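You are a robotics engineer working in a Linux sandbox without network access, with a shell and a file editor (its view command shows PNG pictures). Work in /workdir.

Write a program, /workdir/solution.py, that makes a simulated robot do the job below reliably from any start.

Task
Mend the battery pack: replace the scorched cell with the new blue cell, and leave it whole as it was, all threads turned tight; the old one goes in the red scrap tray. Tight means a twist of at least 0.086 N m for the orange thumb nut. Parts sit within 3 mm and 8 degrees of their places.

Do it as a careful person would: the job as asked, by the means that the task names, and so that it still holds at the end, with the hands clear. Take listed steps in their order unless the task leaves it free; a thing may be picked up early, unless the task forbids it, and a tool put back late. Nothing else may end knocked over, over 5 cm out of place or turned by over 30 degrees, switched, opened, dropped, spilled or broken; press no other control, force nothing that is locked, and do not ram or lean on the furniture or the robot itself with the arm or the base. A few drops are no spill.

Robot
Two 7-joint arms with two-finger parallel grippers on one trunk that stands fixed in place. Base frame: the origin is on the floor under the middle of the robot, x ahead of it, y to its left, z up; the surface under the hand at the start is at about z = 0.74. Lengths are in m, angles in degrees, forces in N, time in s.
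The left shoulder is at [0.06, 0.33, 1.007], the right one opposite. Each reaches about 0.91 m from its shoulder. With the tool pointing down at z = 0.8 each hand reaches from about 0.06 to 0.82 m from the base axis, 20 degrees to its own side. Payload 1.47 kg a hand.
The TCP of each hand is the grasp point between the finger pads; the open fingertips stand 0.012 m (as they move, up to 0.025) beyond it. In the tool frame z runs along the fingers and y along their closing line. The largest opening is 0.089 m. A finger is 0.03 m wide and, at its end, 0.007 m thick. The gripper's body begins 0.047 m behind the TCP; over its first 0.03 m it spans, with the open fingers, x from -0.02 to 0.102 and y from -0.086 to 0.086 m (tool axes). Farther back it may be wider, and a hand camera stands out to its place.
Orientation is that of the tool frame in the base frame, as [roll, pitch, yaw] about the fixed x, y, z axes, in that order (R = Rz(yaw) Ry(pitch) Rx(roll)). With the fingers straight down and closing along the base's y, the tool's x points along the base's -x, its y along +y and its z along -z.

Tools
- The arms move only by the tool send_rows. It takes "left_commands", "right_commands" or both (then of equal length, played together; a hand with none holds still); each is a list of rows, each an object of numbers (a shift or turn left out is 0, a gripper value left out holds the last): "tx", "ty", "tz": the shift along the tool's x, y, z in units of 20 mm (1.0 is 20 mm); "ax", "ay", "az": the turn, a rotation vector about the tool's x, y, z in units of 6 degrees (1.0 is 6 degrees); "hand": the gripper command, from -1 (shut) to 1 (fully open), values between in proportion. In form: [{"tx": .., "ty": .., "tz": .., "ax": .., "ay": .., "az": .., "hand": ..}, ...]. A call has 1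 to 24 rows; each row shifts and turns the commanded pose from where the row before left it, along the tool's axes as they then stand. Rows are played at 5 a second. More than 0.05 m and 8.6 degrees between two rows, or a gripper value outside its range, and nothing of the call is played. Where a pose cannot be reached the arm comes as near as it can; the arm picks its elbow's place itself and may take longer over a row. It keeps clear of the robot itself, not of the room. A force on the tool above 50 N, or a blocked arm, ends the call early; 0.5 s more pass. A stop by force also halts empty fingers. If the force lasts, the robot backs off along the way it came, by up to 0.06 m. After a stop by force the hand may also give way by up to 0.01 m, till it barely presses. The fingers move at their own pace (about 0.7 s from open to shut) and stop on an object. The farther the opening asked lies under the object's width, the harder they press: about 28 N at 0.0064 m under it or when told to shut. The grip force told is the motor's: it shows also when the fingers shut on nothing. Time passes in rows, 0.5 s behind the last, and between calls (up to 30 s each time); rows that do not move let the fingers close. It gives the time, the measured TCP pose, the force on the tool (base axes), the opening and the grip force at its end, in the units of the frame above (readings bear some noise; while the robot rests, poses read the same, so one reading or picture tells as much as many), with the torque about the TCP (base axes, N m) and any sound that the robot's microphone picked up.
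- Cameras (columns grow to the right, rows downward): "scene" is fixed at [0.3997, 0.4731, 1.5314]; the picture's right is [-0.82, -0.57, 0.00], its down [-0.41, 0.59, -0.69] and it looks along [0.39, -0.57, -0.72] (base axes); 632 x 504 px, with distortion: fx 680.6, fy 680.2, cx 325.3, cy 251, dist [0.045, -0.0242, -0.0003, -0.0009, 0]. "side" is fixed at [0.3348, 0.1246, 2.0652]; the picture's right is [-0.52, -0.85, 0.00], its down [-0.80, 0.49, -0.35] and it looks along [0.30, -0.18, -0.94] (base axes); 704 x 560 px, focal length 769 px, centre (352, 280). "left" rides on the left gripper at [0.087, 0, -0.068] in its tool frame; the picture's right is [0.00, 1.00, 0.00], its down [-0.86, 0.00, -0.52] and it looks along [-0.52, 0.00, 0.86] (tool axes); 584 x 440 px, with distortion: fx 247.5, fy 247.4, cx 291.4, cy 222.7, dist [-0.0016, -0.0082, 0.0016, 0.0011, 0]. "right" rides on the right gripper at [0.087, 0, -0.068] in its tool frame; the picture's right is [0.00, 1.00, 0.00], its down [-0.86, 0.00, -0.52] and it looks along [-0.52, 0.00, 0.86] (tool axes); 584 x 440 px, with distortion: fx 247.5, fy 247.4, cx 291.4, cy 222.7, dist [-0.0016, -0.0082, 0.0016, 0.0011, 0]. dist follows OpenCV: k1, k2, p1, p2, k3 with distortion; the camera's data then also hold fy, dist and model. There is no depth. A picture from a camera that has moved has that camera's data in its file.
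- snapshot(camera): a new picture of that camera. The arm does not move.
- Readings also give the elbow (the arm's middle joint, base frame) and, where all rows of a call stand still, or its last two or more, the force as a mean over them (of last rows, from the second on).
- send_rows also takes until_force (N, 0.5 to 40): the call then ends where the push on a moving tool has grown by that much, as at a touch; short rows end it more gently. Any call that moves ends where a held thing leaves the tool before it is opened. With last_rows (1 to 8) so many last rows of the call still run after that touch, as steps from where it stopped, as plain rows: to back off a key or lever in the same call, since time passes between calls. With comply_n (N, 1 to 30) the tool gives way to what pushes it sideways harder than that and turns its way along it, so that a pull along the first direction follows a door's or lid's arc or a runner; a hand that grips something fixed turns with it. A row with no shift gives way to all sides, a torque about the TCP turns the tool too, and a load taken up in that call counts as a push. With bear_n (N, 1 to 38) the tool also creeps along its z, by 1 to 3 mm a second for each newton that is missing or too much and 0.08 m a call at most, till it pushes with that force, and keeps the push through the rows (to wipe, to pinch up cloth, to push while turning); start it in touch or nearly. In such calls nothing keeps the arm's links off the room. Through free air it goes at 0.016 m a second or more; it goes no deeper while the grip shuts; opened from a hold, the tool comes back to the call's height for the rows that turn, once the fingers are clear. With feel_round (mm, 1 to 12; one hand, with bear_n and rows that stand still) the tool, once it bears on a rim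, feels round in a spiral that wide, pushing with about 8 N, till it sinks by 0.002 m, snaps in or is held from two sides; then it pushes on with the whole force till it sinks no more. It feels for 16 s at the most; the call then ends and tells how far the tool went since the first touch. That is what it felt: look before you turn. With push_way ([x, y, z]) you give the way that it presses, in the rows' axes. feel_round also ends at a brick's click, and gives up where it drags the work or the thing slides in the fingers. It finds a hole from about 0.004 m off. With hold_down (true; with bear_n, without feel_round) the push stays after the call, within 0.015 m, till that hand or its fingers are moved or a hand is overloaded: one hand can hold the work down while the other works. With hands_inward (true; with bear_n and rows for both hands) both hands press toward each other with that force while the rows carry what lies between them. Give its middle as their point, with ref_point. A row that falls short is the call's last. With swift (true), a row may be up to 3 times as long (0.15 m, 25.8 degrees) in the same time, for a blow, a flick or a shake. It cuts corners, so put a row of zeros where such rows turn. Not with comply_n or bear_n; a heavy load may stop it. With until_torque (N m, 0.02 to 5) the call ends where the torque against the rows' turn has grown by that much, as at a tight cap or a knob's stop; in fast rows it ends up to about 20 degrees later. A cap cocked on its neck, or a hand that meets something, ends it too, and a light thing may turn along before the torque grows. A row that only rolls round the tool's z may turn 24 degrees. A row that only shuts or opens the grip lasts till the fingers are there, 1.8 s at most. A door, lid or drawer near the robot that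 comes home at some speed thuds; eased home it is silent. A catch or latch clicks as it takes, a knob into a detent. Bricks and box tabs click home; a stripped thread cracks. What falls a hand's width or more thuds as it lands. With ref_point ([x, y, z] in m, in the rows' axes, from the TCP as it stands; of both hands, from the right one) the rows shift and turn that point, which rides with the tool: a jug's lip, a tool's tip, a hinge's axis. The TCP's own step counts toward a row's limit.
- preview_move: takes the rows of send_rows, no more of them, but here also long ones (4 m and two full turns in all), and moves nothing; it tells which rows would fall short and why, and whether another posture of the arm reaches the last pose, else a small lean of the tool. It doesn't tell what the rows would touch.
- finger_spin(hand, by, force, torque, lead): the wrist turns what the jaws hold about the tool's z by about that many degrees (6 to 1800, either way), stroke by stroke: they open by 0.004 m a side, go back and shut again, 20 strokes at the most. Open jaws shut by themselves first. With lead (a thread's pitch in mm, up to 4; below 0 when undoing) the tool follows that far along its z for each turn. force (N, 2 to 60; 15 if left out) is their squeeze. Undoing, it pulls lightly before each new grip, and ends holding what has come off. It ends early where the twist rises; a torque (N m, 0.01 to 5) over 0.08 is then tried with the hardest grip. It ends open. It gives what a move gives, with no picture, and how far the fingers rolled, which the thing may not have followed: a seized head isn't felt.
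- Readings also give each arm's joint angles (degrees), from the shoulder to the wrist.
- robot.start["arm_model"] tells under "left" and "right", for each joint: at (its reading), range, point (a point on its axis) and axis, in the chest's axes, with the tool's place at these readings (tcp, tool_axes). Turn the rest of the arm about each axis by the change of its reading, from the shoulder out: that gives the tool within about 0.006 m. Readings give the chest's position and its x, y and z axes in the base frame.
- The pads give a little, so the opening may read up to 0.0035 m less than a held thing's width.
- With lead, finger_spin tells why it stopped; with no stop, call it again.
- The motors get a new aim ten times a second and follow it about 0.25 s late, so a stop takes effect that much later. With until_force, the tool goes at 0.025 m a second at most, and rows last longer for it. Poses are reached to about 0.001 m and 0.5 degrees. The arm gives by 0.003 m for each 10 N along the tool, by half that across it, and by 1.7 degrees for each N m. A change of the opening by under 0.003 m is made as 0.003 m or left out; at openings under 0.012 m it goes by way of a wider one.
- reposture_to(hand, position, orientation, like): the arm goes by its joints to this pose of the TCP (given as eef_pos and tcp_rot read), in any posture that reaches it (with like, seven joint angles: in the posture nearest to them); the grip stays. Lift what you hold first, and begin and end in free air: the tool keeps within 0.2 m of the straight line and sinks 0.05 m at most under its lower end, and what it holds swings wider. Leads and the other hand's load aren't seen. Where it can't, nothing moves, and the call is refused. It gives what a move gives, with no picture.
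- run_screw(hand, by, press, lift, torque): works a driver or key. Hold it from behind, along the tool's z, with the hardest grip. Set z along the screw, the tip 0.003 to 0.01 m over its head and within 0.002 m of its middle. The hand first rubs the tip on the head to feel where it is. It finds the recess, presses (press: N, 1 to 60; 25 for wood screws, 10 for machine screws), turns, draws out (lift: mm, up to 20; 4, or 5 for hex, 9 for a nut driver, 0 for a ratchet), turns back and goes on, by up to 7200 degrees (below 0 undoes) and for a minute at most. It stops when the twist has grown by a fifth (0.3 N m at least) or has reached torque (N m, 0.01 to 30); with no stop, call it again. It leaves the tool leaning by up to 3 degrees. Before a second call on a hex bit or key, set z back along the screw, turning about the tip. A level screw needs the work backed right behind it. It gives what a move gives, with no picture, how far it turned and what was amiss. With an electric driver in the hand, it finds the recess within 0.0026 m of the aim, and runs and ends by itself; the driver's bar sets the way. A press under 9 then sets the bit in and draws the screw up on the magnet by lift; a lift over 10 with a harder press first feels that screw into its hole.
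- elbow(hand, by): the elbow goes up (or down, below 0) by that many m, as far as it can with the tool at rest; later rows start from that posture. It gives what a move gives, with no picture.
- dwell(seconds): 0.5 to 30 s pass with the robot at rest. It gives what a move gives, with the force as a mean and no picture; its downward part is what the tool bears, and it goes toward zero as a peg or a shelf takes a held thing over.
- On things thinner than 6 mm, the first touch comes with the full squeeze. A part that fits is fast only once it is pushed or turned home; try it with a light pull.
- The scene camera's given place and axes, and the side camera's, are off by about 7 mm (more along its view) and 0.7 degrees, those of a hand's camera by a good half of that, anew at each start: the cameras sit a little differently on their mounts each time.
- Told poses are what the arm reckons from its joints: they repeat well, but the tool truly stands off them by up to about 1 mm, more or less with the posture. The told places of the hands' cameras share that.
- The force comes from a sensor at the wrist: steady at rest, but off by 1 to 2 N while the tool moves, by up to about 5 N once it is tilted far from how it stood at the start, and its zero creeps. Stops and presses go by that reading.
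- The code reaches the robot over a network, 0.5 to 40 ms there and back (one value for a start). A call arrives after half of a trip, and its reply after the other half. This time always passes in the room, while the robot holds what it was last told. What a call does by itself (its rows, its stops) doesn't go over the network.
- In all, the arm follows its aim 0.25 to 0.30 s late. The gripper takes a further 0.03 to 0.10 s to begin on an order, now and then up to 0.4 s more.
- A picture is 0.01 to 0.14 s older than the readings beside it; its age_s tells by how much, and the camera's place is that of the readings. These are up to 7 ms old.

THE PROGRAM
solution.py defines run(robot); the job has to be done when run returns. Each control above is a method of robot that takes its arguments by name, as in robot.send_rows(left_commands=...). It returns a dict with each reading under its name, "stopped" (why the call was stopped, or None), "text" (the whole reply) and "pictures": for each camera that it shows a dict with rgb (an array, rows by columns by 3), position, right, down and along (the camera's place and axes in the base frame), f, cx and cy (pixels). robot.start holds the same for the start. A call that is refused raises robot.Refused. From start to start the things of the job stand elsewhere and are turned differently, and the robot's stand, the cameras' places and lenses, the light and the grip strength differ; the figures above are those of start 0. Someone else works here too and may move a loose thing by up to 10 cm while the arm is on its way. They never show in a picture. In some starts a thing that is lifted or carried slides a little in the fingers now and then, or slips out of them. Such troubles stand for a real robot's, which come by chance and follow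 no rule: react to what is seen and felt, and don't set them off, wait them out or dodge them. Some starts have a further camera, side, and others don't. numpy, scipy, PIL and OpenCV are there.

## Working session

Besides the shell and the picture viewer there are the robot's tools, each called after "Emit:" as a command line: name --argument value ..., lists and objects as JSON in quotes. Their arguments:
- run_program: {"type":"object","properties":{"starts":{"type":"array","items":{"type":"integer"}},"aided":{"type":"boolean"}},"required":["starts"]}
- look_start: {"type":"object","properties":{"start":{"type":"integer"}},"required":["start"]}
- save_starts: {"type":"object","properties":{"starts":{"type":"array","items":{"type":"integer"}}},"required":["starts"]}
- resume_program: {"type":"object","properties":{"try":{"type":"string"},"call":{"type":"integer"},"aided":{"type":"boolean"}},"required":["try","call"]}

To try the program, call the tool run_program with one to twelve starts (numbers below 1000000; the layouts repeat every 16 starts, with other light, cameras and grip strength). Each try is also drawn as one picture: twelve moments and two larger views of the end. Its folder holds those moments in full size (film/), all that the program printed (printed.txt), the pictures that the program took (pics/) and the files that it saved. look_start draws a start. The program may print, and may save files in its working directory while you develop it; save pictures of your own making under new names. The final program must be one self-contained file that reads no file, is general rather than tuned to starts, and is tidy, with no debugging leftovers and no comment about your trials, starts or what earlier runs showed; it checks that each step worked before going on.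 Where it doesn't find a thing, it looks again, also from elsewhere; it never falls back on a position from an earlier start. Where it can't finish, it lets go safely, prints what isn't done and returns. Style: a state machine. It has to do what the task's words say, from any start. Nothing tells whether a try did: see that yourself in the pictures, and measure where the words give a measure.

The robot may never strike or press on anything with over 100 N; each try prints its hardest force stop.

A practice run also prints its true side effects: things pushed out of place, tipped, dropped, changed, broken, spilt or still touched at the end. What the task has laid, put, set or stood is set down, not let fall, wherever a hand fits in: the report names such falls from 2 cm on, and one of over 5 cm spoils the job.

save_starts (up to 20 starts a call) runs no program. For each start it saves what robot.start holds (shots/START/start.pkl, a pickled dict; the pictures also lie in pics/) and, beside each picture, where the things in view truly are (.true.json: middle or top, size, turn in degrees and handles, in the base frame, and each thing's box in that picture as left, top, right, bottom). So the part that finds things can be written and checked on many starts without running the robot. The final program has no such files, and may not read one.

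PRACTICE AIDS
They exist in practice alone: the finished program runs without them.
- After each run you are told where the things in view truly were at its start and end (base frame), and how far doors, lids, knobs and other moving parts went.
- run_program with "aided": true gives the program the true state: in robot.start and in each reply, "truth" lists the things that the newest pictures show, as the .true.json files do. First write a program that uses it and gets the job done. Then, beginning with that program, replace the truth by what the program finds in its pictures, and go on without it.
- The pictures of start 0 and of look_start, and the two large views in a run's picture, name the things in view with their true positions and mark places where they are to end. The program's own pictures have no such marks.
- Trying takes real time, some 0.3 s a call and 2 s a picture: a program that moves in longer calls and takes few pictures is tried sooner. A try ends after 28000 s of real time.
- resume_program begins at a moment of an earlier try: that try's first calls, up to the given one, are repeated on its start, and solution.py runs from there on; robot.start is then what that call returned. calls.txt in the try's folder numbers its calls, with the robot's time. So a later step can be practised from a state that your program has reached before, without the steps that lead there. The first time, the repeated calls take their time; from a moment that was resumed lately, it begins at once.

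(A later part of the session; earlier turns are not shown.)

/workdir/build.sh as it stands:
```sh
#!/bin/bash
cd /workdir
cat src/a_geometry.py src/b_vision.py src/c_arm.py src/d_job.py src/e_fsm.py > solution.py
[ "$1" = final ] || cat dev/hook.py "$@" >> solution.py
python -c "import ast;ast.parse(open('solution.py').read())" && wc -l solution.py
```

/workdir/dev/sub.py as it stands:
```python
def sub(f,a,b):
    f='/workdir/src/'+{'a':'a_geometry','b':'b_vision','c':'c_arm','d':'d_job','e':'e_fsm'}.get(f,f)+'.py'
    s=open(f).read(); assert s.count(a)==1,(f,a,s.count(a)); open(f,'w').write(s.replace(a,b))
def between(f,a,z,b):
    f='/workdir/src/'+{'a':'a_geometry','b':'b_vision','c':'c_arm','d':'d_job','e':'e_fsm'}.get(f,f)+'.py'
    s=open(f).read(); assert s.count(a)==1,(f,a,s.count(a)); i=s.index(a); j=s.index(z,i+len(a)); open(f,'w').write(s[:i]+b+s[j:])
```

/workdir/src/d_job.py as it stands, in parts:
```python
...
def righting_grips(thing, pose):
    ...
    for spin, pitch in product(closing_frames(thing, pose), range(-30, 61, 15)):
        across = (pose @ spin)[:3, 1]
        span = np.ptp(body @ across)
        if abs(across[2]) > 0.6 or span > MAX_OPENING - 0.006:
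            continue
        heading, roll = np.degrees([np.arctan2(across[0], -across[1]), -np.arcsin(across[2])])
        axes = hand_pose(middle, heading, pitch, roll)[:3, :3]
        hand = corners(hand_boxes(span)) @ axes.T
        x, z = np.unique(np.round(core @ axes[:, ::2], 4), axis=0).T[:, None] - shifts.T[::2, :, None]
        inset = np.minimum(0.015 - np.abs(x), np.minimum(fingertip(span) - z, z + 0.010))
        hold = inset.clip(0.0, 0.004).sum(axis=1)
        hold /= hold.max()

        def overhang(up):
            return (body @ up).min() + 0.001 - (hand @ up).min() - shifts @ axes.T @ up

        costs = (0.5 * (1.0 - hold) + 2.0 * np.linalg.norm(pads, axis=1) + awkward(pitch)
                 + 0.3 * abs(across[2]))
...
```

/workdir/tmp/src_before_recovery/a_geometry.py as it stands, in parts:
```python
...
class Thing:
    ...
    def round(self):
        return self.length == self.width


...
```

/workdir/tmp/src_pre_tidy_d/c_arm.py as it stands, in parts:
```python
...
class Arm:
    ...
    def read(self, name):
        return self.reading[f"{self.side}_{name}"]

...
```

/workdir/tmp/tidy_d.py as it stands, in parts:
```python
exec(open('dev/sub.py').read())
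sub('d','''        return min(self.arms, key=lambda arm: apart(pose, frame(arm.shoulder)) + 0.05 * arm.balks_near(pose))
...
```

```bash
cd /workdir && cat src/b_vision.py
```

```text
# ---------------------------------------------------------------------------------- vision

MAT_COLOUR = np.array([120.0, 155.0, 185.0], np.float32)    # pictures are balanced to this
MAP_STEP = 0.002
EDGE_NOISE = 0.6                                            # pixels

# The mix of red, green and blue that falls across an outline; any change counts for the rest.
EDGE_SIGNAL = {"orange": (1.0, 0.0, -1.0), "red": (1.0, -0.8, 0.0), "green": (-0.6, 1.0, -0.45),
               "blue": (-1.4, 0.0, 1.0), "grey": (1.0, 0.0, 0.0)}

# How far a fit may move a pose: shifts along, then turns (radians) about, x, y and z.
ON_TABLE = np.array([0.05, 0.05, 1e-4, 1e-4, 1e-4, 0.3])
ANYHOW = np.array([0.005, 0.005, 0.005, 0.1, 0.1, 0.1])
MOUNT_SLACK = np.array([0.006, 0.006, 0.006, 0.01, 0.01, 0.01])
POSTURE_SLACK = np.array([0.0004, 0.0004, 0.0004, 0.0006, 0.0006, 0.0006])


def morphed(mask, operation, size):
    return cv2.morphologyEx(mask.astype(np.uint8), operation, np.ones((size, size), np.uint8)) > 0


def hull_mask(shape, pixels):
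    corner_pixels = cv2.convexHull(pixels.clip(-2000, 2500).round().astype(np.int32))
    return cv2.fillConvexPoly(np.zeros(shape, np.uint8), corner_pixels, 1) > 0


def colour_masks(image):
    red, green, blue = (image[..., i] + 2.0 for i in range(3))
    bright, cool = np.maximum(np.maximum(red, green), blue), np.log(blue / red)
    warm = (green > 0.46 * red) & (green < 1.06 * red)
    masks = {
        "orange": warm & (((red - blue > 70) & (cool < -0.3)) | ((red > 35) & (cool < -0.9))),
        "red": (red > 45) & (green <= 0.46 * red) & (blue < 0.55 * red),
        "green": (green > 1.3 * red) & (green > 1.15 * blue) & (green > 25),
        "blue": (cool > 0.66) & (green > 1.4 * red) & (blue > 0.95 * green) & (blue > 35),
        "mat": (cool >= 0.26) & (cool <= 0.66) & (blue > green) & (bright > 78),
        "grey": np.abs(cool) < 0.3,
        "white": image.min(axis=2) > 155,
    }
    plain = ~(masks["orange"] | masks["red"] | masks["green"] | masks["blue"] | masks["mat"])
    masks["brown"] = plain & (cool < -0.1) & (bright < 150)
    masks["dark"] = plain & (cool >= -0.3) & (bright < 165)
    masks["warm"] = (cool < -0.12) & ~masks["red"]
    masks["bluish"] = morphed(masks["blue"], cv2.MORPH_DILATE, 3)
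    return masks


def filled(mask):
    """The convex hulls of a mask's patches, which takes in labels, pads and end caps."""
    closed = morphed(mask, cv2.MORPH_CLOSE, 5).astype(np.uint8)
    for contour in cv2.findContours(closed, cv2.RETR_EXTERNAL, cv2.CHAIN_APPROX_SIMPLE)[0]:
        cv2.fillConvexPoly(closed, cv2.convexHull(contour), 1)
    return closed > 0


def sample(image, pixels):
    """Interpolated values at a two-dimensional array of pixels."""
    return cv2.remap(image.astype(np.float32, copy=False), pixels.astype(np.float32), None,
                     cv2.INTER_LINEAR)


class View:
    """A hand camera's picture, undistorted and balanced, with the pose it was taken from."""

    def __init__(self, picture, tool, opening, mount):
        self.tool, self.mount = tool, mount
        self.focal = np.array([picture["f"], picture.get("fy", picture["f"])])
        self.centre = np.array([picture["cx"], picture["cy"]])
        matrix = np.vstack([np.c_[np.diag(self.focal), self.centre], [0.0, 0.0, 1.0]])
        rgb = cv2.undistort(np.ascontiguousarray(picture["rgb"]), matrix,
                            np.array(picture.get("dist", np.zeros(5)), float))
        image = cv2.GaussianBlur(rgb.astype(np.float32), (0, 0), 0.7)
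        self.image = image * (MAT_COLOUR / self.mat_colour(image))
        self.patches = colour_masks(self.image)
        self.masks = {colour: filled(mask) if colour in ("red", "green", "blue") else mask
                      for colour, mask in self.patches.items()}
        self.hand = placed(tool, hand_boxes(opening, front=0.04))

    @staticmethod
    def mat_colour(image):
        pixels = image[::4, ::4].reshape(-1, 3)
        red, green, blue = pixels.T
        bluish = (blue > 1.12 * red) & (green > 1.05 * red) & (blue > 60)
        return np.median(pixels[bluish], axis=0) if bluish.sum() > 200 else MAT_COLOUR

    @property
    def camera(self):
        return self.tool @ self.mount

    def project(self, points, camera=None):
        local = transform(inverse(self.camera if camera is None else camera), points)
        return local[:, :2] / np.maximum(local[:, 2:], 0.005) * self.focal + self.centre

    def sees(self, points, blockers=(), margin=0.0015):
        """Which points lie in the picture with neither the hand nor a blocker before them."""
        pixels = self.project(points)
        seen = np.all((pixels > 8) & (pixels < np.array(self.image.shape[1::-1]) - 9), axis=1)
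        for box in [*self.hand, *blockers]:
            into = inverse(box.pose)
            eye = transform(into, self.camera[:3, 3])
            ray = transform(into, points[seen]) - eye + 1e-12
            a, b = (box.low - margin - eye) / ray, (box.high + margin - eye) / ray
            enter, leave = np.minimum(a, b).max(axis=1), np.maximum(a, b).min(axis=1)
            seen[seen] = (enter > leave) | (enter > 1.0) | (leave < 0.0)
        return seen

    def table_top(self):
        """The part of the picture that the mat spans; the dark room begins beyond it."""
        mat = morphed(self.masks["mat"], cv2.MORPH_OPEN, 13)
        if not mat.any():
            return ~mat
        return morphed(hull_mask(mat.shape, np.argwhere(mat)[:, ::-1]), cv2.MORPH_ERODE, 5)

    def values(self, image, points):
        return sample(image, self.project(points)[None])[0]


def outline(view, camera, points, step=2.0):
    """Points along the silhouette of a convex body, with their outward normals in the picture."""
    pixels = view.project(points, camera).clip(-2000.0, 2500.0)
    first = cv2.convexHull(pixels.astype(np.float32), returnPoints=False)[:, 0]
    second = np.roll(first, -1)
    sides = pixels[second] - pixels[first]
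    lengths = np.linalg.norm(sides, axis=1) + 1e-9
    ends = np.r_[0.0, np.cumsum(lengths)]
    along = np.arange(0.0, ends[-1], step)
    side = np.searchsorted(ends, along, "right") - 1
    share = ((along - ends[side]) / lengths[side])[:, None]
    normals = np.c_[sides[side, 1], -sides[side, 0]] / lengths[side, None]
    return points[first[side]] * (1 - share) + points[second[side]] * share, normals


def edge_offsets(view, pixels, normals, colour, reach):
    """How far along each normal the colour ends, in pixels; NaN where it has no such edge."""
    steps = np.arange(-reach - 4.0, reach + 4.1, 0.5)
    lines = pixels[:, None] + steps[None, :, None] * normals[:, None]
    profile = sample(view.image, lines)
    change = profile[:, 6:-8] - profile[:, 8:-6]
    signal = EDGE_SIGNAL.get(colour)
    slope = np.linalg.norm(change, axis=2) if signal is None else change @ signal
    before, peak, after, steps = slope[:, :-2], slope[:, 1:-1], slope[:, 2:], steps[8:-8]
    edge = (peak > 5.0) & (peak >= before) & (peak >= after)
    if colour is not None:
        coloured = sample(view.masks[colour], lines) > 0.5
        edge &= coloured[:, :-16] | coloured[:, 3:-13]
        if colour not in ("grey", "dark", "green"):     # top faces, whose flanks look alike
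            edge &= ~coloured[:, 13:-3]
    offsets = steps + 0.25 * (before - after) / np.minimum(before - 2 * peak + after, -1e-6)
    best = np.argmax(edge * peak * np.exp(-0.5 * (steps / reach) ** 2), axis=1)
    return np.where(edge, offsets, np.nan)[np.arange(len(pixels)), best]


def measure(view, camera, pieces, pose, blockers, reach):
    """Visible outline points, their offsets from the picture's edges, how a shift of each point
    changes its offset, and the share of the outline that is visible."""
    found, total = [], 0
    for piece in pieces:
        points, normals = outline(view, camera, transform(pose, piece.points))
        coloured = transform(inverse(pose), points)[:, 2] < piece.coloured_up_to
        seen = coloured & view.sees(points, blockers)
        total += coloured.sum()
        if seen.any():
            points, normals = points[seen], normals[seen]
            offsets = edge_offsets(view, view.project(points, camera), normals, piece.colour, reach)
            local, scaled = transform(inverse(camera), points), normals * view.focal
            slope = np.c_[scaled, -(scaled * local[:, :2]).sum(axis=1) / local[:, 2]] / local[:, 2:]
            found.append((points, offsets, slope @ camera[:3, :3].T))
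    if not found:
        return np.zeros((0, 3)), np.zeros(0), np.zeros((0, 3)), 0.0
    points, offsets, slopes = (np.concatenate(column) for column in zip(*found))
    return points, offsets, slopes, len(points) / total


class Fit(namedtuple("Fit", "pose mount support visible")):
    """A fitted pose; `support` is the share of visible outline that lies on an edge in most
    views, and `visible` the share of the outline that the best view shows."""

    def holds(self, support=0.6, visible=0.2):
        return self.support >= support and self.visible >= visible


def fit(views, pieces, pose, slack, blockers=lambda pose, view: (), reach=8.0, pivot=None,
        calibrate=False):
    """Fit a pose, and with `calibrate` the camera's mount too, to the edges in the views."""
    spread = np.r_[slack, MOUNT_SLACK if calibrate else np.full(6, 1e-7),
                   np.tile(POSTURE_SLACK, len(views))]
    prior = np.diag((EDGE_NOISE / spread) ** 2)
    state = np.zeros(len(spread))
    pivot = frame(pose[:3, 3]) if pivot is None else pivot

    def lever(points, slopes, about, along):
        return np.c_[slopes @ along, np.cross(points - about[:3, 3], slopes) @ along]

    for span in [*np.round(np.geomspace(reach, 2.0, 5)), 2.0]:
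        trial = nudged(pose, state[:6], pivot)
        jacobians, gaps, support, visible = [], [], [], []
        for i, view in enumerate(views):
            own = slice(12 + 6 * i, 18 + 6 * i)
            tool = nudged(view.tool, state[own])
            camera = tool @ nudged(view.mount, state[6:12])
            points, offsets, slopes, share = measure(view, camera, pieces, trial,
                                                     blockers(trial, view), span)
            if share > 0.08:
                support.append(np.mean(np.abs(offsets) < 0.9))
            visible.append(share)
            good = np.isfinite(offsets)
            points, slopes = points[good], slopes[good]
            jacobian = np.zeros((len(points), len(state)))
            jacobian[:, :6] = lever(points, slopes, pivot @ frame(state[:3]), pivot[:3, :3])
            jacobian[:, 6:12] = -lever(points, slopes, camera, tool[:3, :3])
            jacobian[:, own] = -lever(points, slopes, tool, np.eye(3))
            jacobians.append(jacobian)
            gaps.append(offsets[good])
        jacobian, gap, step = np.vstack(jacobians), np.concatenate(gaps), np.zeros(len(state))
        for width in np.geomspace(span, max(0.35, span / 6), 6):
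            weighted = jacobian.T / (1 + ((gap - jacobian @ step) / width) ** 2)
            step = np.linalg.solve(weighted @ jacobian + prior, weighted @ gap - prior @ state)
        state += step
    return Fit(nudged(pose, state[:6], pivot), nudged(views[0].mount, state[6:12]),
               sorted(support)[len(support) // 3] if support else 0.0, max(visible))


def map_grid(area):
    xs, ys = (np.arange(low, high, MAP_STEP) for low, high in area)
    return np.stack(np.meshgrid(xs, ys, indexing="ij"), axis=-1)


def evidence(view, scores, grid, height, blockers):
    """A picture of scores laid onto a level plane; 0 where the plane can't be seen."""
    points = np.c_[grid.reshape(-1, 2), np.full(grid[..., 0].size, height)]
    pixels = view.project(points).reshape(grid.shape).clip(-10.0, 2000.0)
    return sample(scores, pixels) * view.sees(points, blockers).reshape(grid.shape[:2])


def footprint_kernel(thing, yaw, rim=0.006):
    """Weights that reward a footprint full of evidence and a rim free of it."""
    half = int((np.hypot(thing.length, thing.width) / 2 + 2 * rim) / MAP_STEP)
    offsets = np.moveaxis(np.mgrid[-half:half + 1, -half:half + 1], 0, -1) * MAP_STEP
    local = offsets @ turn("z", yaw)[:2, :2]
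    if thing.round:
        outside = np.linalg.norm(local, axis=-1) - thing.width / 2
    else:
        outside = (np.abs(local) - (thing.length / 2, thing.width / 2)).max(axis=-1)
    body, around = outside < 0.0, (outside > MAP_STEP) & (outside < MAP_STEP + rim)
    return (body / body.sum() - 0.7 * around / around.sum()).astype(np.float32)


def guesses(view, thing, area, blockers, count=10):
    """The likeliest poses of an upright thing on the table, from its colour seen from above."""
    body = thing.pieces[0]
    mask = view.masks[body.colour]
    scores = np.where(mask, 1.0, -1.0)
    if len(thing.boxes) > 1:        # the holder's plate may lie behind its own load
        scores[~mask & ~view.masks["mat"]] = 0.0
    grid = map_grid(area)
    bottom, top = body.points[:, 2].min(), min(body.points[:, 2].max(), body.coloured_up_to)
    heights = TABLE + bottom + np.array([0.15, 0.85]) * (top - bottom)
    plan = np.minimum(*(evidence(view, scores, grid, height, blockers) for height in heights))
    yaws = [0.0] if thing.round else np.arange(-180.0, 0.0, 5.0)
    match = np.stack([cv2.filter2D(plan, -1, footprint_kernel(thing, yaw)) for yaw in yaws])
    best, poses = match.max(axis=0), []
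    while len(poses) < count and best.max() > 0.4:
        i, j = np.unravel_index(best.argmax(), best.shape)
        poses.append(frame((*grid[i, j], TABLE)) @ turn("z", yaws[match[:, i, j].argmax()]))
        best[np.linalg.norm(grid - grid[i, j], axis=-1) < max(0.02, 0.6 * thing.length)] = 0.0
    return poses


def skin_samples(thing, count=500):
    """Points spread evenly over a thing's coloured skin, from its middle, and the normals there."""
    hull = ConvexHull(thing.points)
    facets, normals = thing.points[hull.simplices], hull.equations[:, :3]
    sides = facets[:, 1:] - facets[:, :1]
    areas = np.linalg.norm(np.cross(sides[:, 0], sides[:, 1]), axis=1)
    if thing.colour == "blue":      # its ends are bare metal
        areas *= np.abs(normals[:, 2]) < 0.9
    chosen = np.searchsorted(np.cumsum(areas), (np.arange(count) + 0.5) / count * areas.sum())
    points = np.einsum("nk,nkd->nd", RANDOM.dirichlet((1, 1, 1), count), facets[chosen])
    return points - thing.middle, normals[chosen]


class Silhouettes:
    """Finds a thing in any attitude, by matching its silhouette to its colour in several views."""

    def __init__(self, views, thing, known):
        self.views, self.thing, self.known = views, thing, known
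        self.charts = [self.chart(view) for view in views]
        self.skin, self.normals = skin_samples(thing)

    def chart(self, view):
        """1 where the colour shows, -1 where not, 0 where a known thing may hide or mimic it."""
        colour = self.thing.colour
        mask = view.patches[{"orange": "warm", "blue": "bluish"}.get(colour, colour)]

        def zone(box, margin):
            return hull_mask(mask.shape, view.project(corners([box], margin)))

        rays = (np.argwhere(np.ones(mask.shape))[:, ::-1] - view.centre) / view.focal
        open_view = view.sees(transform(view.camera, 0.2 * np.c_[rays, np.ones(len(rays))]))
        open_view = open_view.reshape(mask.shape) & view.table_top()
        covered, mimicked = np.zeros((2, *mask.shape), bool)
        for box in sorted(self.known, key=lambda box: corners([box])[:, 2].max()):
            covered |= zone(box, 0.002)
            if box.colour == colour or (box.colour, colour) == ("brown", "orange"):
                mimicked |= zone(box, 0.0025)
            else:
                mimicked &= ~zone(box, -0.002)
        shows = morphed(mask & open_view & ~mimicked, cv2.MORPH_OPEN, 3)
        shows = morphed(shows, cv2.MORPH_CLOSE, 7) if colour == "dark" else filled(shows)
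        chart = np.where(shows, 1.0, np.where(covered | ~open_view, 0.0, -1.0))
        return cv2.GaussianBlur(chart.astype(np.float32), (0, 0), 0.8)

    def overlap(self, middles, axes):
        """For many poses at once, the charts' sum over the silhouettes, and their size."""
        score, size = 0.0, 0.0
        for view, chart in zip(self.views, self.charts):
            into = inverse(view.camera)
            turned = (into[:3, :3] @ axes).transpose(0, 2, 1)
            local = self.skin @ turned + transform(into, middles)[:, None]
            facing = -(self.normals @ turned * local).sum(axis=2).clip(None, 0.0)
            weights = facing / np.linalg.norm(local, axis=2) ** 3
            pixels = local[..., :2] / np.maximum(local[..., 2:], 0.005) * view.focal + view.centre
            score = score + (sample(chart, pixels.clip(-10.0, 2000.0)) * weights).sum(axis=1)
            size = size + weights.sum(axis=1)
        return score, size

    def agreement(self, pose, scale=1.0):
        """From -1, where the views rule a pose out, to 1."""
        score, size = self.overlap(transform(pose, [self.thing.middle]), scale * pose[None, :3, :3])
        return float(score[0] / size[0])

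    def seeds(self, near, radius, count):
        """Points where the views agree on a patch of the colour, nearer ones preferred."""
        thing = self.thing
        ticks = [np.arange(max(low, middle - radius), min(high, middle + radius), 0.004)
                 for middle, (low, high) in zip(near, SEARCH_AREA)]
        ticks.append(TABLE + np.arange(0.005, 0.16, 0.008))
        points, shape = lattice(*ticks), [len(tick) for tick in ticks]

        def distances(point):
            return np.linalg.norm(points[:, :2] - point[:2], axis=1)

        votes = sum(sample(chart, view.project(points).reshape(shape[0], -1, 2).clip(-10.0, 2000.0))
                    for view, chart in zip(self.views, self.charts)).reshape(shape)
        inner, outer = (uniform_filter(votes, (size, size, 1)).ravel()
                        for size in np.round(np.array([0.5, 3.0]) * thing.width / 0.004))
        merit = np.where(inner < 0.8, -np.inf, inner - 0.5 * outer - 3.0 * distances(near))
        reach = max(thing.length, thing.height) / 2 + 0.008
        high = np.flatnonzero(np.isfinite(merit) & (points[:, 2] > TABLE + reach))
        afloat = np.min([box_distance(box, points[high]) for box in self.known], axis=0) > reach
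        merit[high[afloat]] = -np.inf
        for _ in range(count):
            if np.isfinite(merit.max()):
                seed = points[merit.argmax()]
                merit[distances(seed) < 0.5 * thing.length + 0.02] = -np.inf
                yield seed

    def best_pose(self, seed, crowd=2000, brood=16):
        """Evolve a crowd of random poses round a point towards the one that overlaps best."""
        extent = max(self.thing.length, self.thing.height)
        square = Rotation.create_group("O")[RANDOM.integers(24, size=crowd)]
        yaws = Rotation.from_rotvec(RANDOM.uniform(-np.pi, np.pi, (crowd, 1)) * UP)
        axes = (yaws * square).as_matrix()
        middles = seed + RANDOM.normal(0.0, 0.25 * extent, (crowd, 3))
        middles[:, 2] = np.maximum(middles[:, 2], TABLE + 0.005)
        best = np.argsort(-self.overlap(middles, axes)[0])[:30]
        for spread in np.geomspace(0.3, 0.02, 30):
            parents = np.repeat(best, brood)
            scales = spread * np.tile(np.linspace(0.0, 1.0, brood), len(best))[:, None] * np.ones(3)
            middles = middles[parents] + RANDOM.normal(0.0, 0.4 * extent * scales)
            axes = Rotation.from_rotvec(RANDOM.normal(0.0, scales)).as_matrix() @ axes[parents]
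            scores = self.overlap(middles, axes)[0].reshape(-1, brood)
            best = scores.argmax(axis=1) + brood * np.arange(len(scores))
            best = best[np.argsort(-scores.max(axis=1))[:max(4, len(best) - 1)]]
        return frame(middles[best[0]], axes[best[0]]) @ frame(-self.thing.middle)

    def brightness(self, pose, points, normals):
        """The red values of the points on the thing's skin that face the cameras."""
        values, points, normals = [np.zeros(0)], transform(pose, points), normals @ pose[:3, :3].T
        for view in self.views:
            rays = view.camera[:3, 3] - points
            seen = (rays * normals).sum(axis=1) > 0.3 * np.linalg.norm(rays, axis=1)
            seen &= view.sees(points, self.known, margin=-0.002)
            if seen.any():
                values.append(view.values(view.image[..., 0], points[seen]))
        return np.concatenate(values)

    def marks_show(self, pose):
        """Positive if the marks are light where a pose has them, negative if not, 0 if hidden."""
        thing = self.thing
        faces = ConvexHull(thing.body).equations

        def lit(points):
            nearest = (points @ faces[:, :3].T + faces[:, 3]).argmax(axis=1)
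            return self.brightness(pose, points, faces[nearest, :3])

        marks, body = lit(thing.marks), lit(self.skin + thing.middle)
        return float(np.mean(marks) / np.median(body) - 1.3) if len(marks) and len(body) else 0.0
```

```bash
cd /workdir && python - <<'EOF'
exec(open('dev/sub.py').read())
sub('d','''        x, z = np.unique(np.round(core @ axes[:, ::2], 4), axis=0).T[:, None] - shifts.T[::2, :, None]
''','''        profile = np.unique(np.round(core @ axes[:, ::2], 4), axis=0)
        x, z = profile.T[:, None] - shifts.T[::2, :, None]      # as each pad position has it
''')
EOF
./build.sh && awk 'length($0)>100{print FILENAME":"FNR": "$0}' src/*.py; grep -n "parts_in\|self.robot" dev/*.py | head; (time python dev/ft.py 036_start57 40) > tmp/ft_after.txt 2>&1; echo ---; cat tmp/ft_before.txt | cut -c1-150 | head -20; echo ---; cat tmp/ft_after.txt | cut -c1-150| head -24
```

```text
2160 solution.py
dev/drop.py:8:    if _DR is None: _DR = np.random.default_rng(int(abs(self.robot.start['left_eef_pos'][0]) * 1e4) + int(_time.time()) % 1000)
dev/drop.py:23:    if _DR is None: _DR = np.random.default_rng(int(abs(self.robot.start['left_eef_pos'][0]) * 1e4) + int(_time.time()) % 1000)
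---
start57 61 cover rough err [-0.9  0.7  3.7] tilt 78/90 a0.82 g-0.05 | err [-1.1  0.7  2.8] tilt 83/90 a0.85 g-0.08 8s
start57 65 cover CLOSE ASKEW err [-0.4  0.1  0.5] tilt 90/90 a0.87 9 90 90 90 4s
start57 70 cover rough err [-1.1 -1.1 -0.5] tilt 179/180 a0.86 g-0.11 | err [-1.3 -1.5  0.1] tilt 179/180 a0.84 g-0.09 8s
start57 74 cover CLOSE ASKEW err [ 0.1  0.6 -0. ] tilt 180/180 a0.89 19 70 82 82 4s
start57 81 cover rough err [ 1.1 -2.2 -0.7] tilt 92/90 a0.84 g-0.07 | err [ 1.3 -1.6  1.1] tilt 88/90 a0.83 g-0.14 8s
start57 85 cover CLOSE ASKEW err [-0.   0.2 -0. ] tilt 90/90 a0.80 8 91 91 91 4s
start57 108 thumb nut rough err [0.1 1.2 0.5] tilt 114/90 a0.84 g0.01 | err [-12.3  70.3 -44.1] tilt 123/0 a0.22 g0.11 8s
start57 112 thumb nut CLOSE ASKEW err [-0.   0.4 -0. ] tilt 90/90 a0.90 56 92 92 92 4s
start57 119 thumb nut rough err [ 0.6 -0.7  1.2] tilt 122/90 a0.79 g-0.08 8s
start57 123 thumb nut CLOSE ASKEW err [ 0.1  0.4 -0. ] tilt 90/90 a0.84 58 89 93 89 4s
---
start57 61 cover rough err [-0.9  0.7  3.7] tilt 78/90 a0.82 g-0.05 | err [-1.1  0.7  2.8] tilt 83/90 a0.85 g-0.08 9s
start57 65 cover CLOSE ASKEW err [-0.4  0.1  0.5] tilt 90/90 a0.87 9 90 90 90 5s
start57 70 cover rough err [-1.1 -1.1 -0.5] tilt 179/180 a0.86 g-0.11 | err [-1.3 -1.5  0.1] tilt 179/180 a0.84 g-0.09 9s
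start57 74 cover CLOSE ASKEW err [ 0.1  0.6 -0. ] tilt 180/180 a0.89 19 70 82 82 5s
start57 81 cover rough err [ 1.1 -2.2 -0.7] tilt 92/90 a0.84 g-0.07 | err [ 1.3 -1.6  1.1] tilt 88/90 a0.83 g-0.14 9s
start57 85 cover CLOSE ASKEW err [-0.   0.2 -0. ] tilt 90/90 a0.80 8 91 91 91 4s
start57 108 thumb nut rough err [0.1 1.2 0.5] tilt 114/90 a0.84 g0.01 | err [-12.3  70.3 -44.1] tilt 123/0 a0.22 g0.11 9s
start57 112 thumb nut CLOSE ASKEW err [-0.   0.4 -0. ] tilt 90/90 a0.90 56 92 92 92 4s
start57 119 thumb nut rough err [ 0.6 -0.7  1.2] tilt 122/90 a0.79 g-0.08 8s
start57 123 thumb nut CLOSE ASKEW err [ 0.1  0.4 -0. ] tilt 90/90 a0.84 58 89 93 89 4s

real	1m10.675s
user	1m36.213s
sys	0m3.237s
```

```bash
cd /workdir && (python dev/ps.py 041_start64 60 nut 6; python dev/ps.py 041_start64 45 cover 4; python dev/ps.py 041_start64 45 board 4) > tmp/ps_after.txt 2>&1; diff <(cut -c1-110 tmp/ps_before.txt) <(cut -c1-110 tmp/ps_after.txt) | head -40; wc -l tmp/ps_*.txt
```

```text
  17 tmp/ps_after.txt
  17 tmp/ps_before.txt
  34 total
```

```bash
cd /workdir && ./build.sh final && rm -rf tmp/src_ctx8a && cp -r src tmp/src_ctx8a && grep -n "truth\|open(" solution.py | head; df -h /workdir | tail -1
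```

```text
2066 solution.py
/dev/vda        252G   14G   68G  18% /
```

Emit:
run_program --starts '[100,101,102,103,104,105,106,107,108,109,110,111]'

```text
start 100: the program ran to its end; ended at 952 s after 654 calls; force stops 0; side effects: none; picture: runs/042_start100/film.png
truly, at the start (base frame, m): cell holder middle [0.631, 0.134, 0.795], turned -102.0 degrees; blue cell middle [0.484, 0.253, 0.772], turned -30.0 degrees; pack cover middle [0.631, 0.134, 0.796], turned -102.0 degrees; orange thumb nut middle [0.646, 0.199, 0.846], turned -102.0 degrees; orange thumb nut middle [0.617, 0.069, 0.846], turned -102.0 degrees; red scrap tray top [0.615, -0.041, 0.744], turned -86.0 degrees; red scrap tray middle [0.615, -0.041, 0.752], turned -86.0 degrees; pack parts tray middle [0.598, 0.362, 0.748], turned -102.0 degrees; orange workshop t-shirt middle [0.609, -0.389, 0.776], its own corners (two of the hem, then the upper outer ends) [[0.613, -0.308, 0.742], [0.632, -0.384, 0.741], [0.511, -0.405, 0.741], [0.682, -0.328, 0.743]], the middle of its top edge [0.557, -0.479, 0.742], 17% lying open
truly, at the end (base frame, m): cell holder middle [0.631, 0.137, 0.795], turned -103.0 degrees; blue cell middle [0.626, 0.115, 0.788], turned -13.0 degrees; pack cover middle [0.632, 0.137, 0.796], turned -103.0 degrees; orange thumb nut middle [0.646, 0.202, 0.846], turned -137.0 degrees; orange thumb nut middle [0.616, 0.072, 0.846], turned 176.0 degrees; scorched cell middle [0.614, -0.041, 0.776], turned -150.0 degrees; red scrap tray top [0.615, -0.041, 0.744], turned -86.0 degrees; orange workshop t-shirt middle [0.609, -0.389, 0.776], its own corners (two of the hem, then the upper outer ends) [[0.613, -0.308, 0.742], [0.632, -0.384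, 0.741], [0.511, -0.405, 0.741], [0.682, -0.328, 0.743]], the middle of its top edge [0.557, -0.479, 0.742], 17% lying open; pack parts tray middle [0.598, 0.362, 0.748], turned -102.0 degrees
The pack is mended and the scorched cell is in the scrap tray.

start 101: the program ran to its end; ended at 964 s after 653 calls; force stops 0; side effects: none; picture: runs/042_start101/film.png
truly, at the start (base frame, m): cell holder middle [0.655, 0.03, 0.795], turned -76.0 degrees; blue cell middle [0.659, 0.298, 0.776], turned 66.0 degrees; pack cover middle [0.655, 0.03, 0.796], turned -76.0 degrees; orange thumb nut middle [0.638, 0.095, 0.846], turned -76.0 degrees; orange thumb nut middle [0.671, -0.035, 0.846], turned -76.0 degrees; red scrap tray top [0.699, -0.167, 0.744], turned -95.0 degrees; pack parts tray middle [0.704, 0.26, 0.748], turned -90.0 degrees
truly, at the end (base frame, m): cell holder middle [0.657, 0.031, 0.795], turned -77.0 degrees; blue cell middle [0.662, 0.009, 0.788], turned 102.0 degrees; pack cover middle [0.658, 0.03, 0.796], turned -77.0 degrees; orange thumb nut middle [0.642, 0.096, 0.846], turned -157.0 degrees; orange thumb nut middle [0.671, -0.035, 0.846], turned -175.0 degrees; scorched cell middle [0.699, -0.167, 0.776], turned -41.0 degrees; red scrap tray top [0.699, -0.167, 0.744], turned -95.0 degrees
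The pack is mended and the scorched cell is in the scrap tray.

start 102: the program ran to its end; ended at 1377 s after 884 calls; force stops 0; side effects: none; picture: runs/042_start102/film.png
truly, at the start (base frame, m): cell holder middle [0.571, -0.032, 0.795], turned -128.0 degrees; blue cell middle [0.675, 0.17, 0.776], turned 161.0 degrees; pack cover middle [0.571, -0.032, 0.796], turned -128.0 degrees; orange thumb nut middle [0.612, 0.021, 0.846], turned -128.0 degrees; orange thumb nut middle [0.529, -0.084, 0.846], turned -128.0 degrees; red scrap tray top [0.677, -0.228, 0.744], turned -111.0 degrees; red scrap tray middle [0.677, -0.228, 0.752], turned -111.0 degrees
truly, at the end (base frame, m): cell holder middle [0.57, -0.029, 0.795], turned -132.0 degrees; blue cell middle [0.555, -0.046, 0.788], turned -26.0 degrees; pack cover middle [0.571, -0.029, 0.796], turned -132.0 degrees; orange thumb nut middle [0.616, 0.02, 0.846], turned 140.0 degrees; orange thumb nut middle [0.525, -0.079, 0.846], turned -79.0 degrees; scorched cell middle [0.677, -0.227, 0.776], turned -30.0 degrees; red scrap tray top [0.677, -0.228, 0.744], turned -111.0 degrees
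Setback while refitting the cover: the cover slipped out of the fingers.
Setback while refitting the cover: the cover slipped out of the fingers.
Setback while putting the thumb nuts back on: the thumb nut isn't standing where it was.
The pack is mended and the scorched cell is in the scrap tray.

start 103: the program ran to its end; ended at 931 s after 638 calls; force stops 0; side effects: none; picture: runs/042_start103/film.png
truly, at the start (base frame, m): cell holder middle [0.516, -0.059, 0.795], turned -91.0 degrees; blue cell middle [0.568, 0.15, 0.776], turned 28.0 degrees; pack cover middle [0.516, -0.059, 0.796], turned -91.0 degrees; orange thumb nut middle [0.517, 0.008, 0.846], turned -91.0 degrees; orange thumb nut middle [0.515, -0.126, 0.846], turned -91.0 degrees; red scrap tray top [0.62, -0.245, 0.744], turned -113.0 degrees; red scrap tray middle [0.62, -0.245, 0.752], turned -113.0 degrees
truly, at the end (base frame, m): cell holder middle [0.516, -0.06, 0.795], turned -91.0 degrees; blue cell middle [0.515, -0.083, 0.788], turned 55.0 degrees; pack cover middle [0.515, -0.06, 0.796], turned -92.0 degrees; orange thumb nut middle [0.517, 0.007, 0.846], turned -158.0 degrees; orange thumb nut middle [0.514, -0.127, 0.846], turned 142.0 degrees; scorched cell middle [0.62, -0.244, 0.776], turned -31.0 degrees; red scrap tray top [0.62, -0.245, 0.744], turned -113.0 degrees; pack parts tray middle [0.609, 0.222, 0.748], turned -90.0 degrees; red scrap tray middle [0.62, -0.245, 0.752], turned -113.0 degrees; orange workshop t-shirt middle [0.609, -0.538, 0.776], its own corners (two of the hem, then the upper outer ends) [[0.614, -0.458, 0.742], [0.632, -0.534, 0.741], [0.511, -0.555, 0.741], [0.682, -0.478, 0.743]], the middle of its top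 edge [0.557, -0.629, 0.742], 17% lying open
The pack is mended and the scorched cell is in the scrap tray.

start 104: the program ran to its end; ended at 933 s after 642 calls; force stops 0; side effects: none; picture: runs/042_start104/film.png
truly, at the start (base frame, m): cell holder middle [0.577, 0.087, 0.795], turned -99.0 degrees; blue cell middle [0.574, 0.304, 0.776], turned -140.0 degrees; pack cover middle [0.577, 0.087, 0.796], turned -99.0 degrees; orange thumb nut middle [0.587, 0.154, 0.846], turned -99.0 degrees; orange thumb nut middle [0.567, 0.021, 0.846], turned -99.0 degrees; red scrap tray top [0.603, -0.098, 0.744], turned 139.0 degrees; red scrap tray middle [0.603, -0.098, 0.752], turned 139.0 degrees
truly, at the end (base frame, m): cell holder middle [0.566, 0.088, 0.795], turned -96.0 degrees; blue cell middle [0.564, 0.065, 0.788], turned 57.0 degrees; pack cover middle [0.567, 0.087, 0.796], turned -95.0 degrees; orange thumb nut middle [0.573, 0.155, 0.846], turned -163.0 degrees; orange thumb nut middle [0.56, 0.022, 0.846], turned -73.0 degrees; scorched cell middle [0.602, -0.097, 0.776], turned -30.0 degrees; red scrap tray top [0.603, -0.098, 0.744], turned 139.0 degrees; orange workshop t-shirt middle [0.609, -0.438, 0.776], its own corners (two of the hem, then the upper outer ends) [[0.614, -0.358, 0.742], [0.632, -0.434, 0.741], [0.511, -0.455, 0.741], [0.682, -0.378, 0.743]], the middle of its top edge [0.557, -0.529, 0.742], 17% lying open; pack parts tray middle [0.606, 0.319, 0.748], turned -93.0 degrees
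The pack is mended and the scorched cell is in the scrap tray.

start 105: the program ran to its end; ended at 959 s after 661 calls; force stops 0; side effects: none; picture: runs/042_start105/film.png
truly, at the start (base frame, m): cell holder middle [0.581, -0.067, 0.795], turned -100.0 degrees; blue cell middle [0.622, 0.064, 0.776], turned -71.0 degrees; pack cover middle [0.581, -0.067, 0.796], turned -100.0 degrees; orange thumb nut middle [0.592, -0.001, 0.846], turned -100.0 degrees; orange thumb nut middle [0.569, -0.133, 0.846], turned -100.0 degrees; red scrap tray top [0.694, -0.251, 0.744], turned -85.0 degrees; red scrap tray middle [0.694, -0.251, 0.752], turned -85.0 degrees; pack parts tray middle [0.654, 0.16, 0.748], turned -90.0 degrees
truly, at the end (base frame, m): cell holder middle [0.579, -0.066, 0.795], turned -103.0 degrees; blue cell middle [0.573, -0.088, 0.788], turned -23.0 degrees; pack cover middle [0.579, -0.066, 0.796], turned -102.0 degrees; orange thumb nut middle [0.593, -0.001, 0.846], turned 144.0 degrees; orange thumb nut middle [0.564, -0.132, 0.846], turned 144.0 degrees; scorched cell middle [0.694, -0.25, 0.776], turned -22.0 degrees; red scrap tray top [0.694, -0.251, 0.744], turned -85.0 degrees
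Setback while lifting the cover off: the cover slipped out of the fingers.
The pack is mended and the scorched cell is in the scrap tray.

start 106: the program ran to its end; ended at 968 s after 665 calls; force stops 0; side effects: none; picture: runs/042_start106/film.png
truly, at the start (base frame, m): cell holder middle [0.514, -0.122, 0.795], turned -94.0 degrees; blue cell middle [0.627, 0.068, 0.776], turned 31.0 degrees; pack cover middle [0.514, -0.122, 0.796], turned -94.0 degrees; orange thumb nut middle [0.518, -0.055, 0.846], turned -94.0 degrees; orange thumb nut middle [0.51, -0.189, 0.846], turned -94.0 degrees; red scrap tray top [0.644, -0.296, 0.744], turned -71.0 degrees; pack parts tray middle [0.604, 0.167, 0.748], turned -90.0 degrees; red scrap tray middle [0.644, -0.296, 0.752], turned -71.0 degrees
truly, at the end (base frame, m): cell holder middle [0.514, -0.123, 0.795], turned -95.0 degrees; blue cell middle [0.514, -0.123, 0.788], turned -95.0 degrees; blue cell middle [0.512, -0.146, 0.788], turned 39.0 degrees; blue cell middle [0.51, -0.168, 0.788], turned -95.0 degrees; contact board middle [0.515, -0.123, 0.826], turned -96.0 degrees; pack cover middle [0.515, -0.124, 0.796], turned -95.0 degrees; orange thumb nut middle [0.521, -0.056, 0.846], turned 133.0 degrees; orange thumb nut middle [0.508, -0.19, 0.846], turned 134.0 degrees; scorched cell middle [0.644, -0.296, 0.776], turned -30.0 degrees; red scrap tray top [0.644, -0.296, 0.744], turned -71.0 degrees; red scrap tray middle [0.644, -0.296, 0.752], turned -71.0 degrees; pack parts tray middle [0.604, 0.167, 0.748], turned -90.0 degrees
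Setback while lifting the cover off: the cover slipped out of the fingers.
The pack is mended and the scorched cell is in the scrap tray.

start 107: the program ran to its end; ended at 1032 s after 698 calls; force stops 0; side effects: none; picture: runs/042_start107/film.png
truly, at the start (base frame, m): cell holder middle [0.642, 0.032, 0.795], turned -82.0 degrees; blue cell middle [0.678, 0.343, 0.776], turned -102.0 degrees; pack cover middle [0.642, 0.032, 0.796], turned -82.0 degrees; orange thumb nut middle [0.632, 0.098, 0.846], turned -82.0 degrees; orange thumb nut middle [0.652, -0.034, 0.846], turned -82.0 degrees; red scrap tray top [0.736, -0.142, 0.744], turned -97.0 degrees; pack parts tray middle [0.708, 0.31, 0.748], turned -91.0 degrees
truly, at the end (base frame, m): cell holder middle [0.642, 0.03, 0.795], turned -82.0 degrees; blue cell middle [0.645, 0.007, 0.788], turned -76.0 degrees; pack cover middle [0.642, 0.03, 0.796], turned -82.0 degrees; orange thumb nut middle [0.632, 0.096, 0.846], turned -129.0 degrees; orange thumb nut middle [0.652, -0.036, 0.846], turned 138.0 degrees; scorched cell middle [0.715, -0.169, 0.776], turned -60.0 degrees; red scrap tray top [0.736, -0.142, 0.744], turned -97.0 degrees
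Setback while putting the scorched cell in the scrap tray: the scrap tray can't be made out.
The pack is mended and the scorched cell is in the scrap tray.

start 108: the program ran to its end; ended at 897 s after 636 calls; force stops 0; side effects: none; picture: runs/042_start108/film.png
truly, at the start (base frame, m): cell holder middle [0.576, -0.088, 0.795], turned -93.0 degrees; blue cell middle [0.501, 0.074, 0.776], turned -37.0 degrees; pack cover middle [0.576, -0.088, 0.796], turned -93.0 degrees; orange thumb nut middle [0.579, -0.021, 0.846], turned -93.0 degrees; orange thumb nut middle [0.573, -0.155, 0.846], turned -93.0 degrees; red scrap tray top [0.649, -0.269, 0.744], turned -93.0 degrees; pack parts tray middle [0.602, 0.146, 0.748], turned -89.0 degrees
truly, at the end (base frame, m): cell holder middle [0.574, -0.091, 0.795], turned -96.0 degrees; blue cell middle [0.572, -0.114, 0.788], turned -82.0 degrees; pack cover middle [0.575, -0.091, 0.796], turned -95.0 degrees; orange thumb nut middle [0.581, -0.024, 0.846], turned 124.0 degrees; orange thumb nut middle [0.567, -0.157, 0.846], turned 108.0 degrees; scorched cell middle [0.648, -0.267, 0.776], turned -30.0 degrees; red scrap tray top [0.649, -0.269, 0.744], turned -93.0 degrees
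The pack is mended and the scorched cell is in the scrap tray.

start 109: the program ran to its end; ended at 974 s after 658 calls; force stops 0; side effects: none; picture: runs/042_start109/film.png
truly, at the start (base frame, m): cell holder middle [0.543, 0.06, 0.795], turned -116.0 degrees; blue cell middle [0.499, 0.369, 0.776], turned 131.0 degrees; pack cover middle [0.543, 0.06, 0.796], turned -116.0 degrees; orange thumb nut middle [0.572, 0.12, 0.846], turned -116.0 degrees; orange thumb nut middle [0.514, 0.0, 0.846], turned -116.0 degrees; red scrap tray top [0.631, -0.138, 0.744], turned -73.0 degrees; pack parts tray middle [0.604, 0.324, 0.748], turned -86.0 degrees; red scrap tray middle [0.631, -0.138, 0.752], turned -73.0 degrees
truly, at the end (base frame, m): cell holder middle [0.542, 0.061, 0.795], turned -115.0 degrees; blue cell middle [0.532, 0.04, 0.788], turned -36.0 degrees; pack cover middle [0.542, 0.061, 0.796], turned -116.0 degrees; orange thumb nut middle [0.57, 0.121, 0.846], turned 163.0 degrees; orange thumb nut middle [0.513, 0.0, 0.846], turned 119.0 degrees; scorched cell middle [0.63, -0.137, 0.776], turned -24.0 degrees; red scrap tray top [0.631, -0.138, 0.744], turned -73.0 degrees; orange workshop t-shirt middle [0.609, -0.438, 0.776], its own corners (two of the hem, then the upper outer ends) [[0.614, -0.358, 0.742], [0.632, -0.434, 0.741], [0.511, -0.455, 0.741], [0.682, -0.378, 0.743]], the middle of its top edge [0.557, -0.529, 0.742], 17% lying open; pack parts tray middle [0.604, 0.324, 0.748], turned -86.0 degrees
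The pack is mended and the scorched cell is in the scrap tray.

start 110: the program ran to its end; ended at 943 s after 636 calls; force stops 0; side effects: none; picture: runs/042_start110/film.png
truly, at the start (base frame, m): cell holder middle [0.612, -0.008, 0.795], turned -57.0 degrees; blue cell middle [0.633, 0.187, 0.776], turned 177.0 degrees; pack cover middle [0.612, -0.008, 0.796], turned -57.0 degrees; orange thumb nut middle [0.575, 0.048, 0.846], turned -57.0 degrees; orange thumb nut middle [0.649, -0.064, 0.846], turned -57.0 degrees; red scrap tray top [0.649, -0.192, 0.744], turned -98.0 degrees; red scrap tray middle [0.649, -0.192, 0.752], turned -98.0 degrees
truly, at the end (base frame, m): cell holder middle [0.612, -0.009, 0.795], turned -56.0 degrees; blue cell middle [0.624, -0.029, 0.788], turned -115.0 degrees; pack cover middle [0.613, -0.009, 0.796], turned -56.0 degrees; orange thumb nut middle [0.574, 0.046, 0.846], turned 116.0 degrees; orange thumb nut middle [0.649, -0.065, 0.846], turned 140.0 degrees; scorched cell middle [0.649, -0.191, 0.776], turned -29.0 degrees; red scrap tray top [0.649, -0.192, 0.744], turned -98.0 degrees
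The pack is mended and the scorched cell is in the scrap tray.

start 111: the program ran to its end; ended at 925 s after 647 calls; force stops 0; side effects: none; picture: runs/042_start111/film.png
truly, at the start (base frame, m): cell holder middle [0.573, -0.066, 0.795], turned -75.0 degrees; blue cell middle [0.669, 0.06, 0.776], turned -38.0 degrees; pack cover middle [0.573, -0.066, 0.796], turned -75.0 degrees; orange thumb nut middle [0.555, -0.001, 0.846], turned -75.0 degrees; orange thumb nut middle [0.591, -0.13, 0.846], turned -75.0 degrees; red scrap tray top [0.711, -0.279, 0.744], turned 58.0 degrees; red scrap tray middle [0.711, -0.279, 0.752], turned 58.0 degrees; pack parts tray middle [0.704, 0.16, 0.748], turned -90.0 degrees
truly, at the end (base frame, m): cell holder middle [0.572, -0.068, 0.795], turned -75.0 degrees; blue cell middle [0.572, -0.068, 0.788], turned -75.0 degrees; blue cell middle [0.578, -0.09, 0.788], turned -44.0 degrees; blue cell middle [0.584, -0.113, 0.788], turned -75.0 degrees; contact board middle [0.573, -0.068, 0.826], turned -75.0 degrees; pack cover middle [0.573, -0.069, 0.796], turned -75.0 degrees; orange thumb nut middle [0.556, -0.003, 0.846], turned 122.0 degrees; orange thumb nut middle [0.589, -0.133, 0.846], turned 127.0 degrees; scorched cell middle [0.71, -0.277, 0.776], turned -30.0 degrees; red scrap tray top [0.711, -0.279, 0.744], turned 58.0 degrees
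The pack is mended and the scorched cell is in the scrap tray.
```

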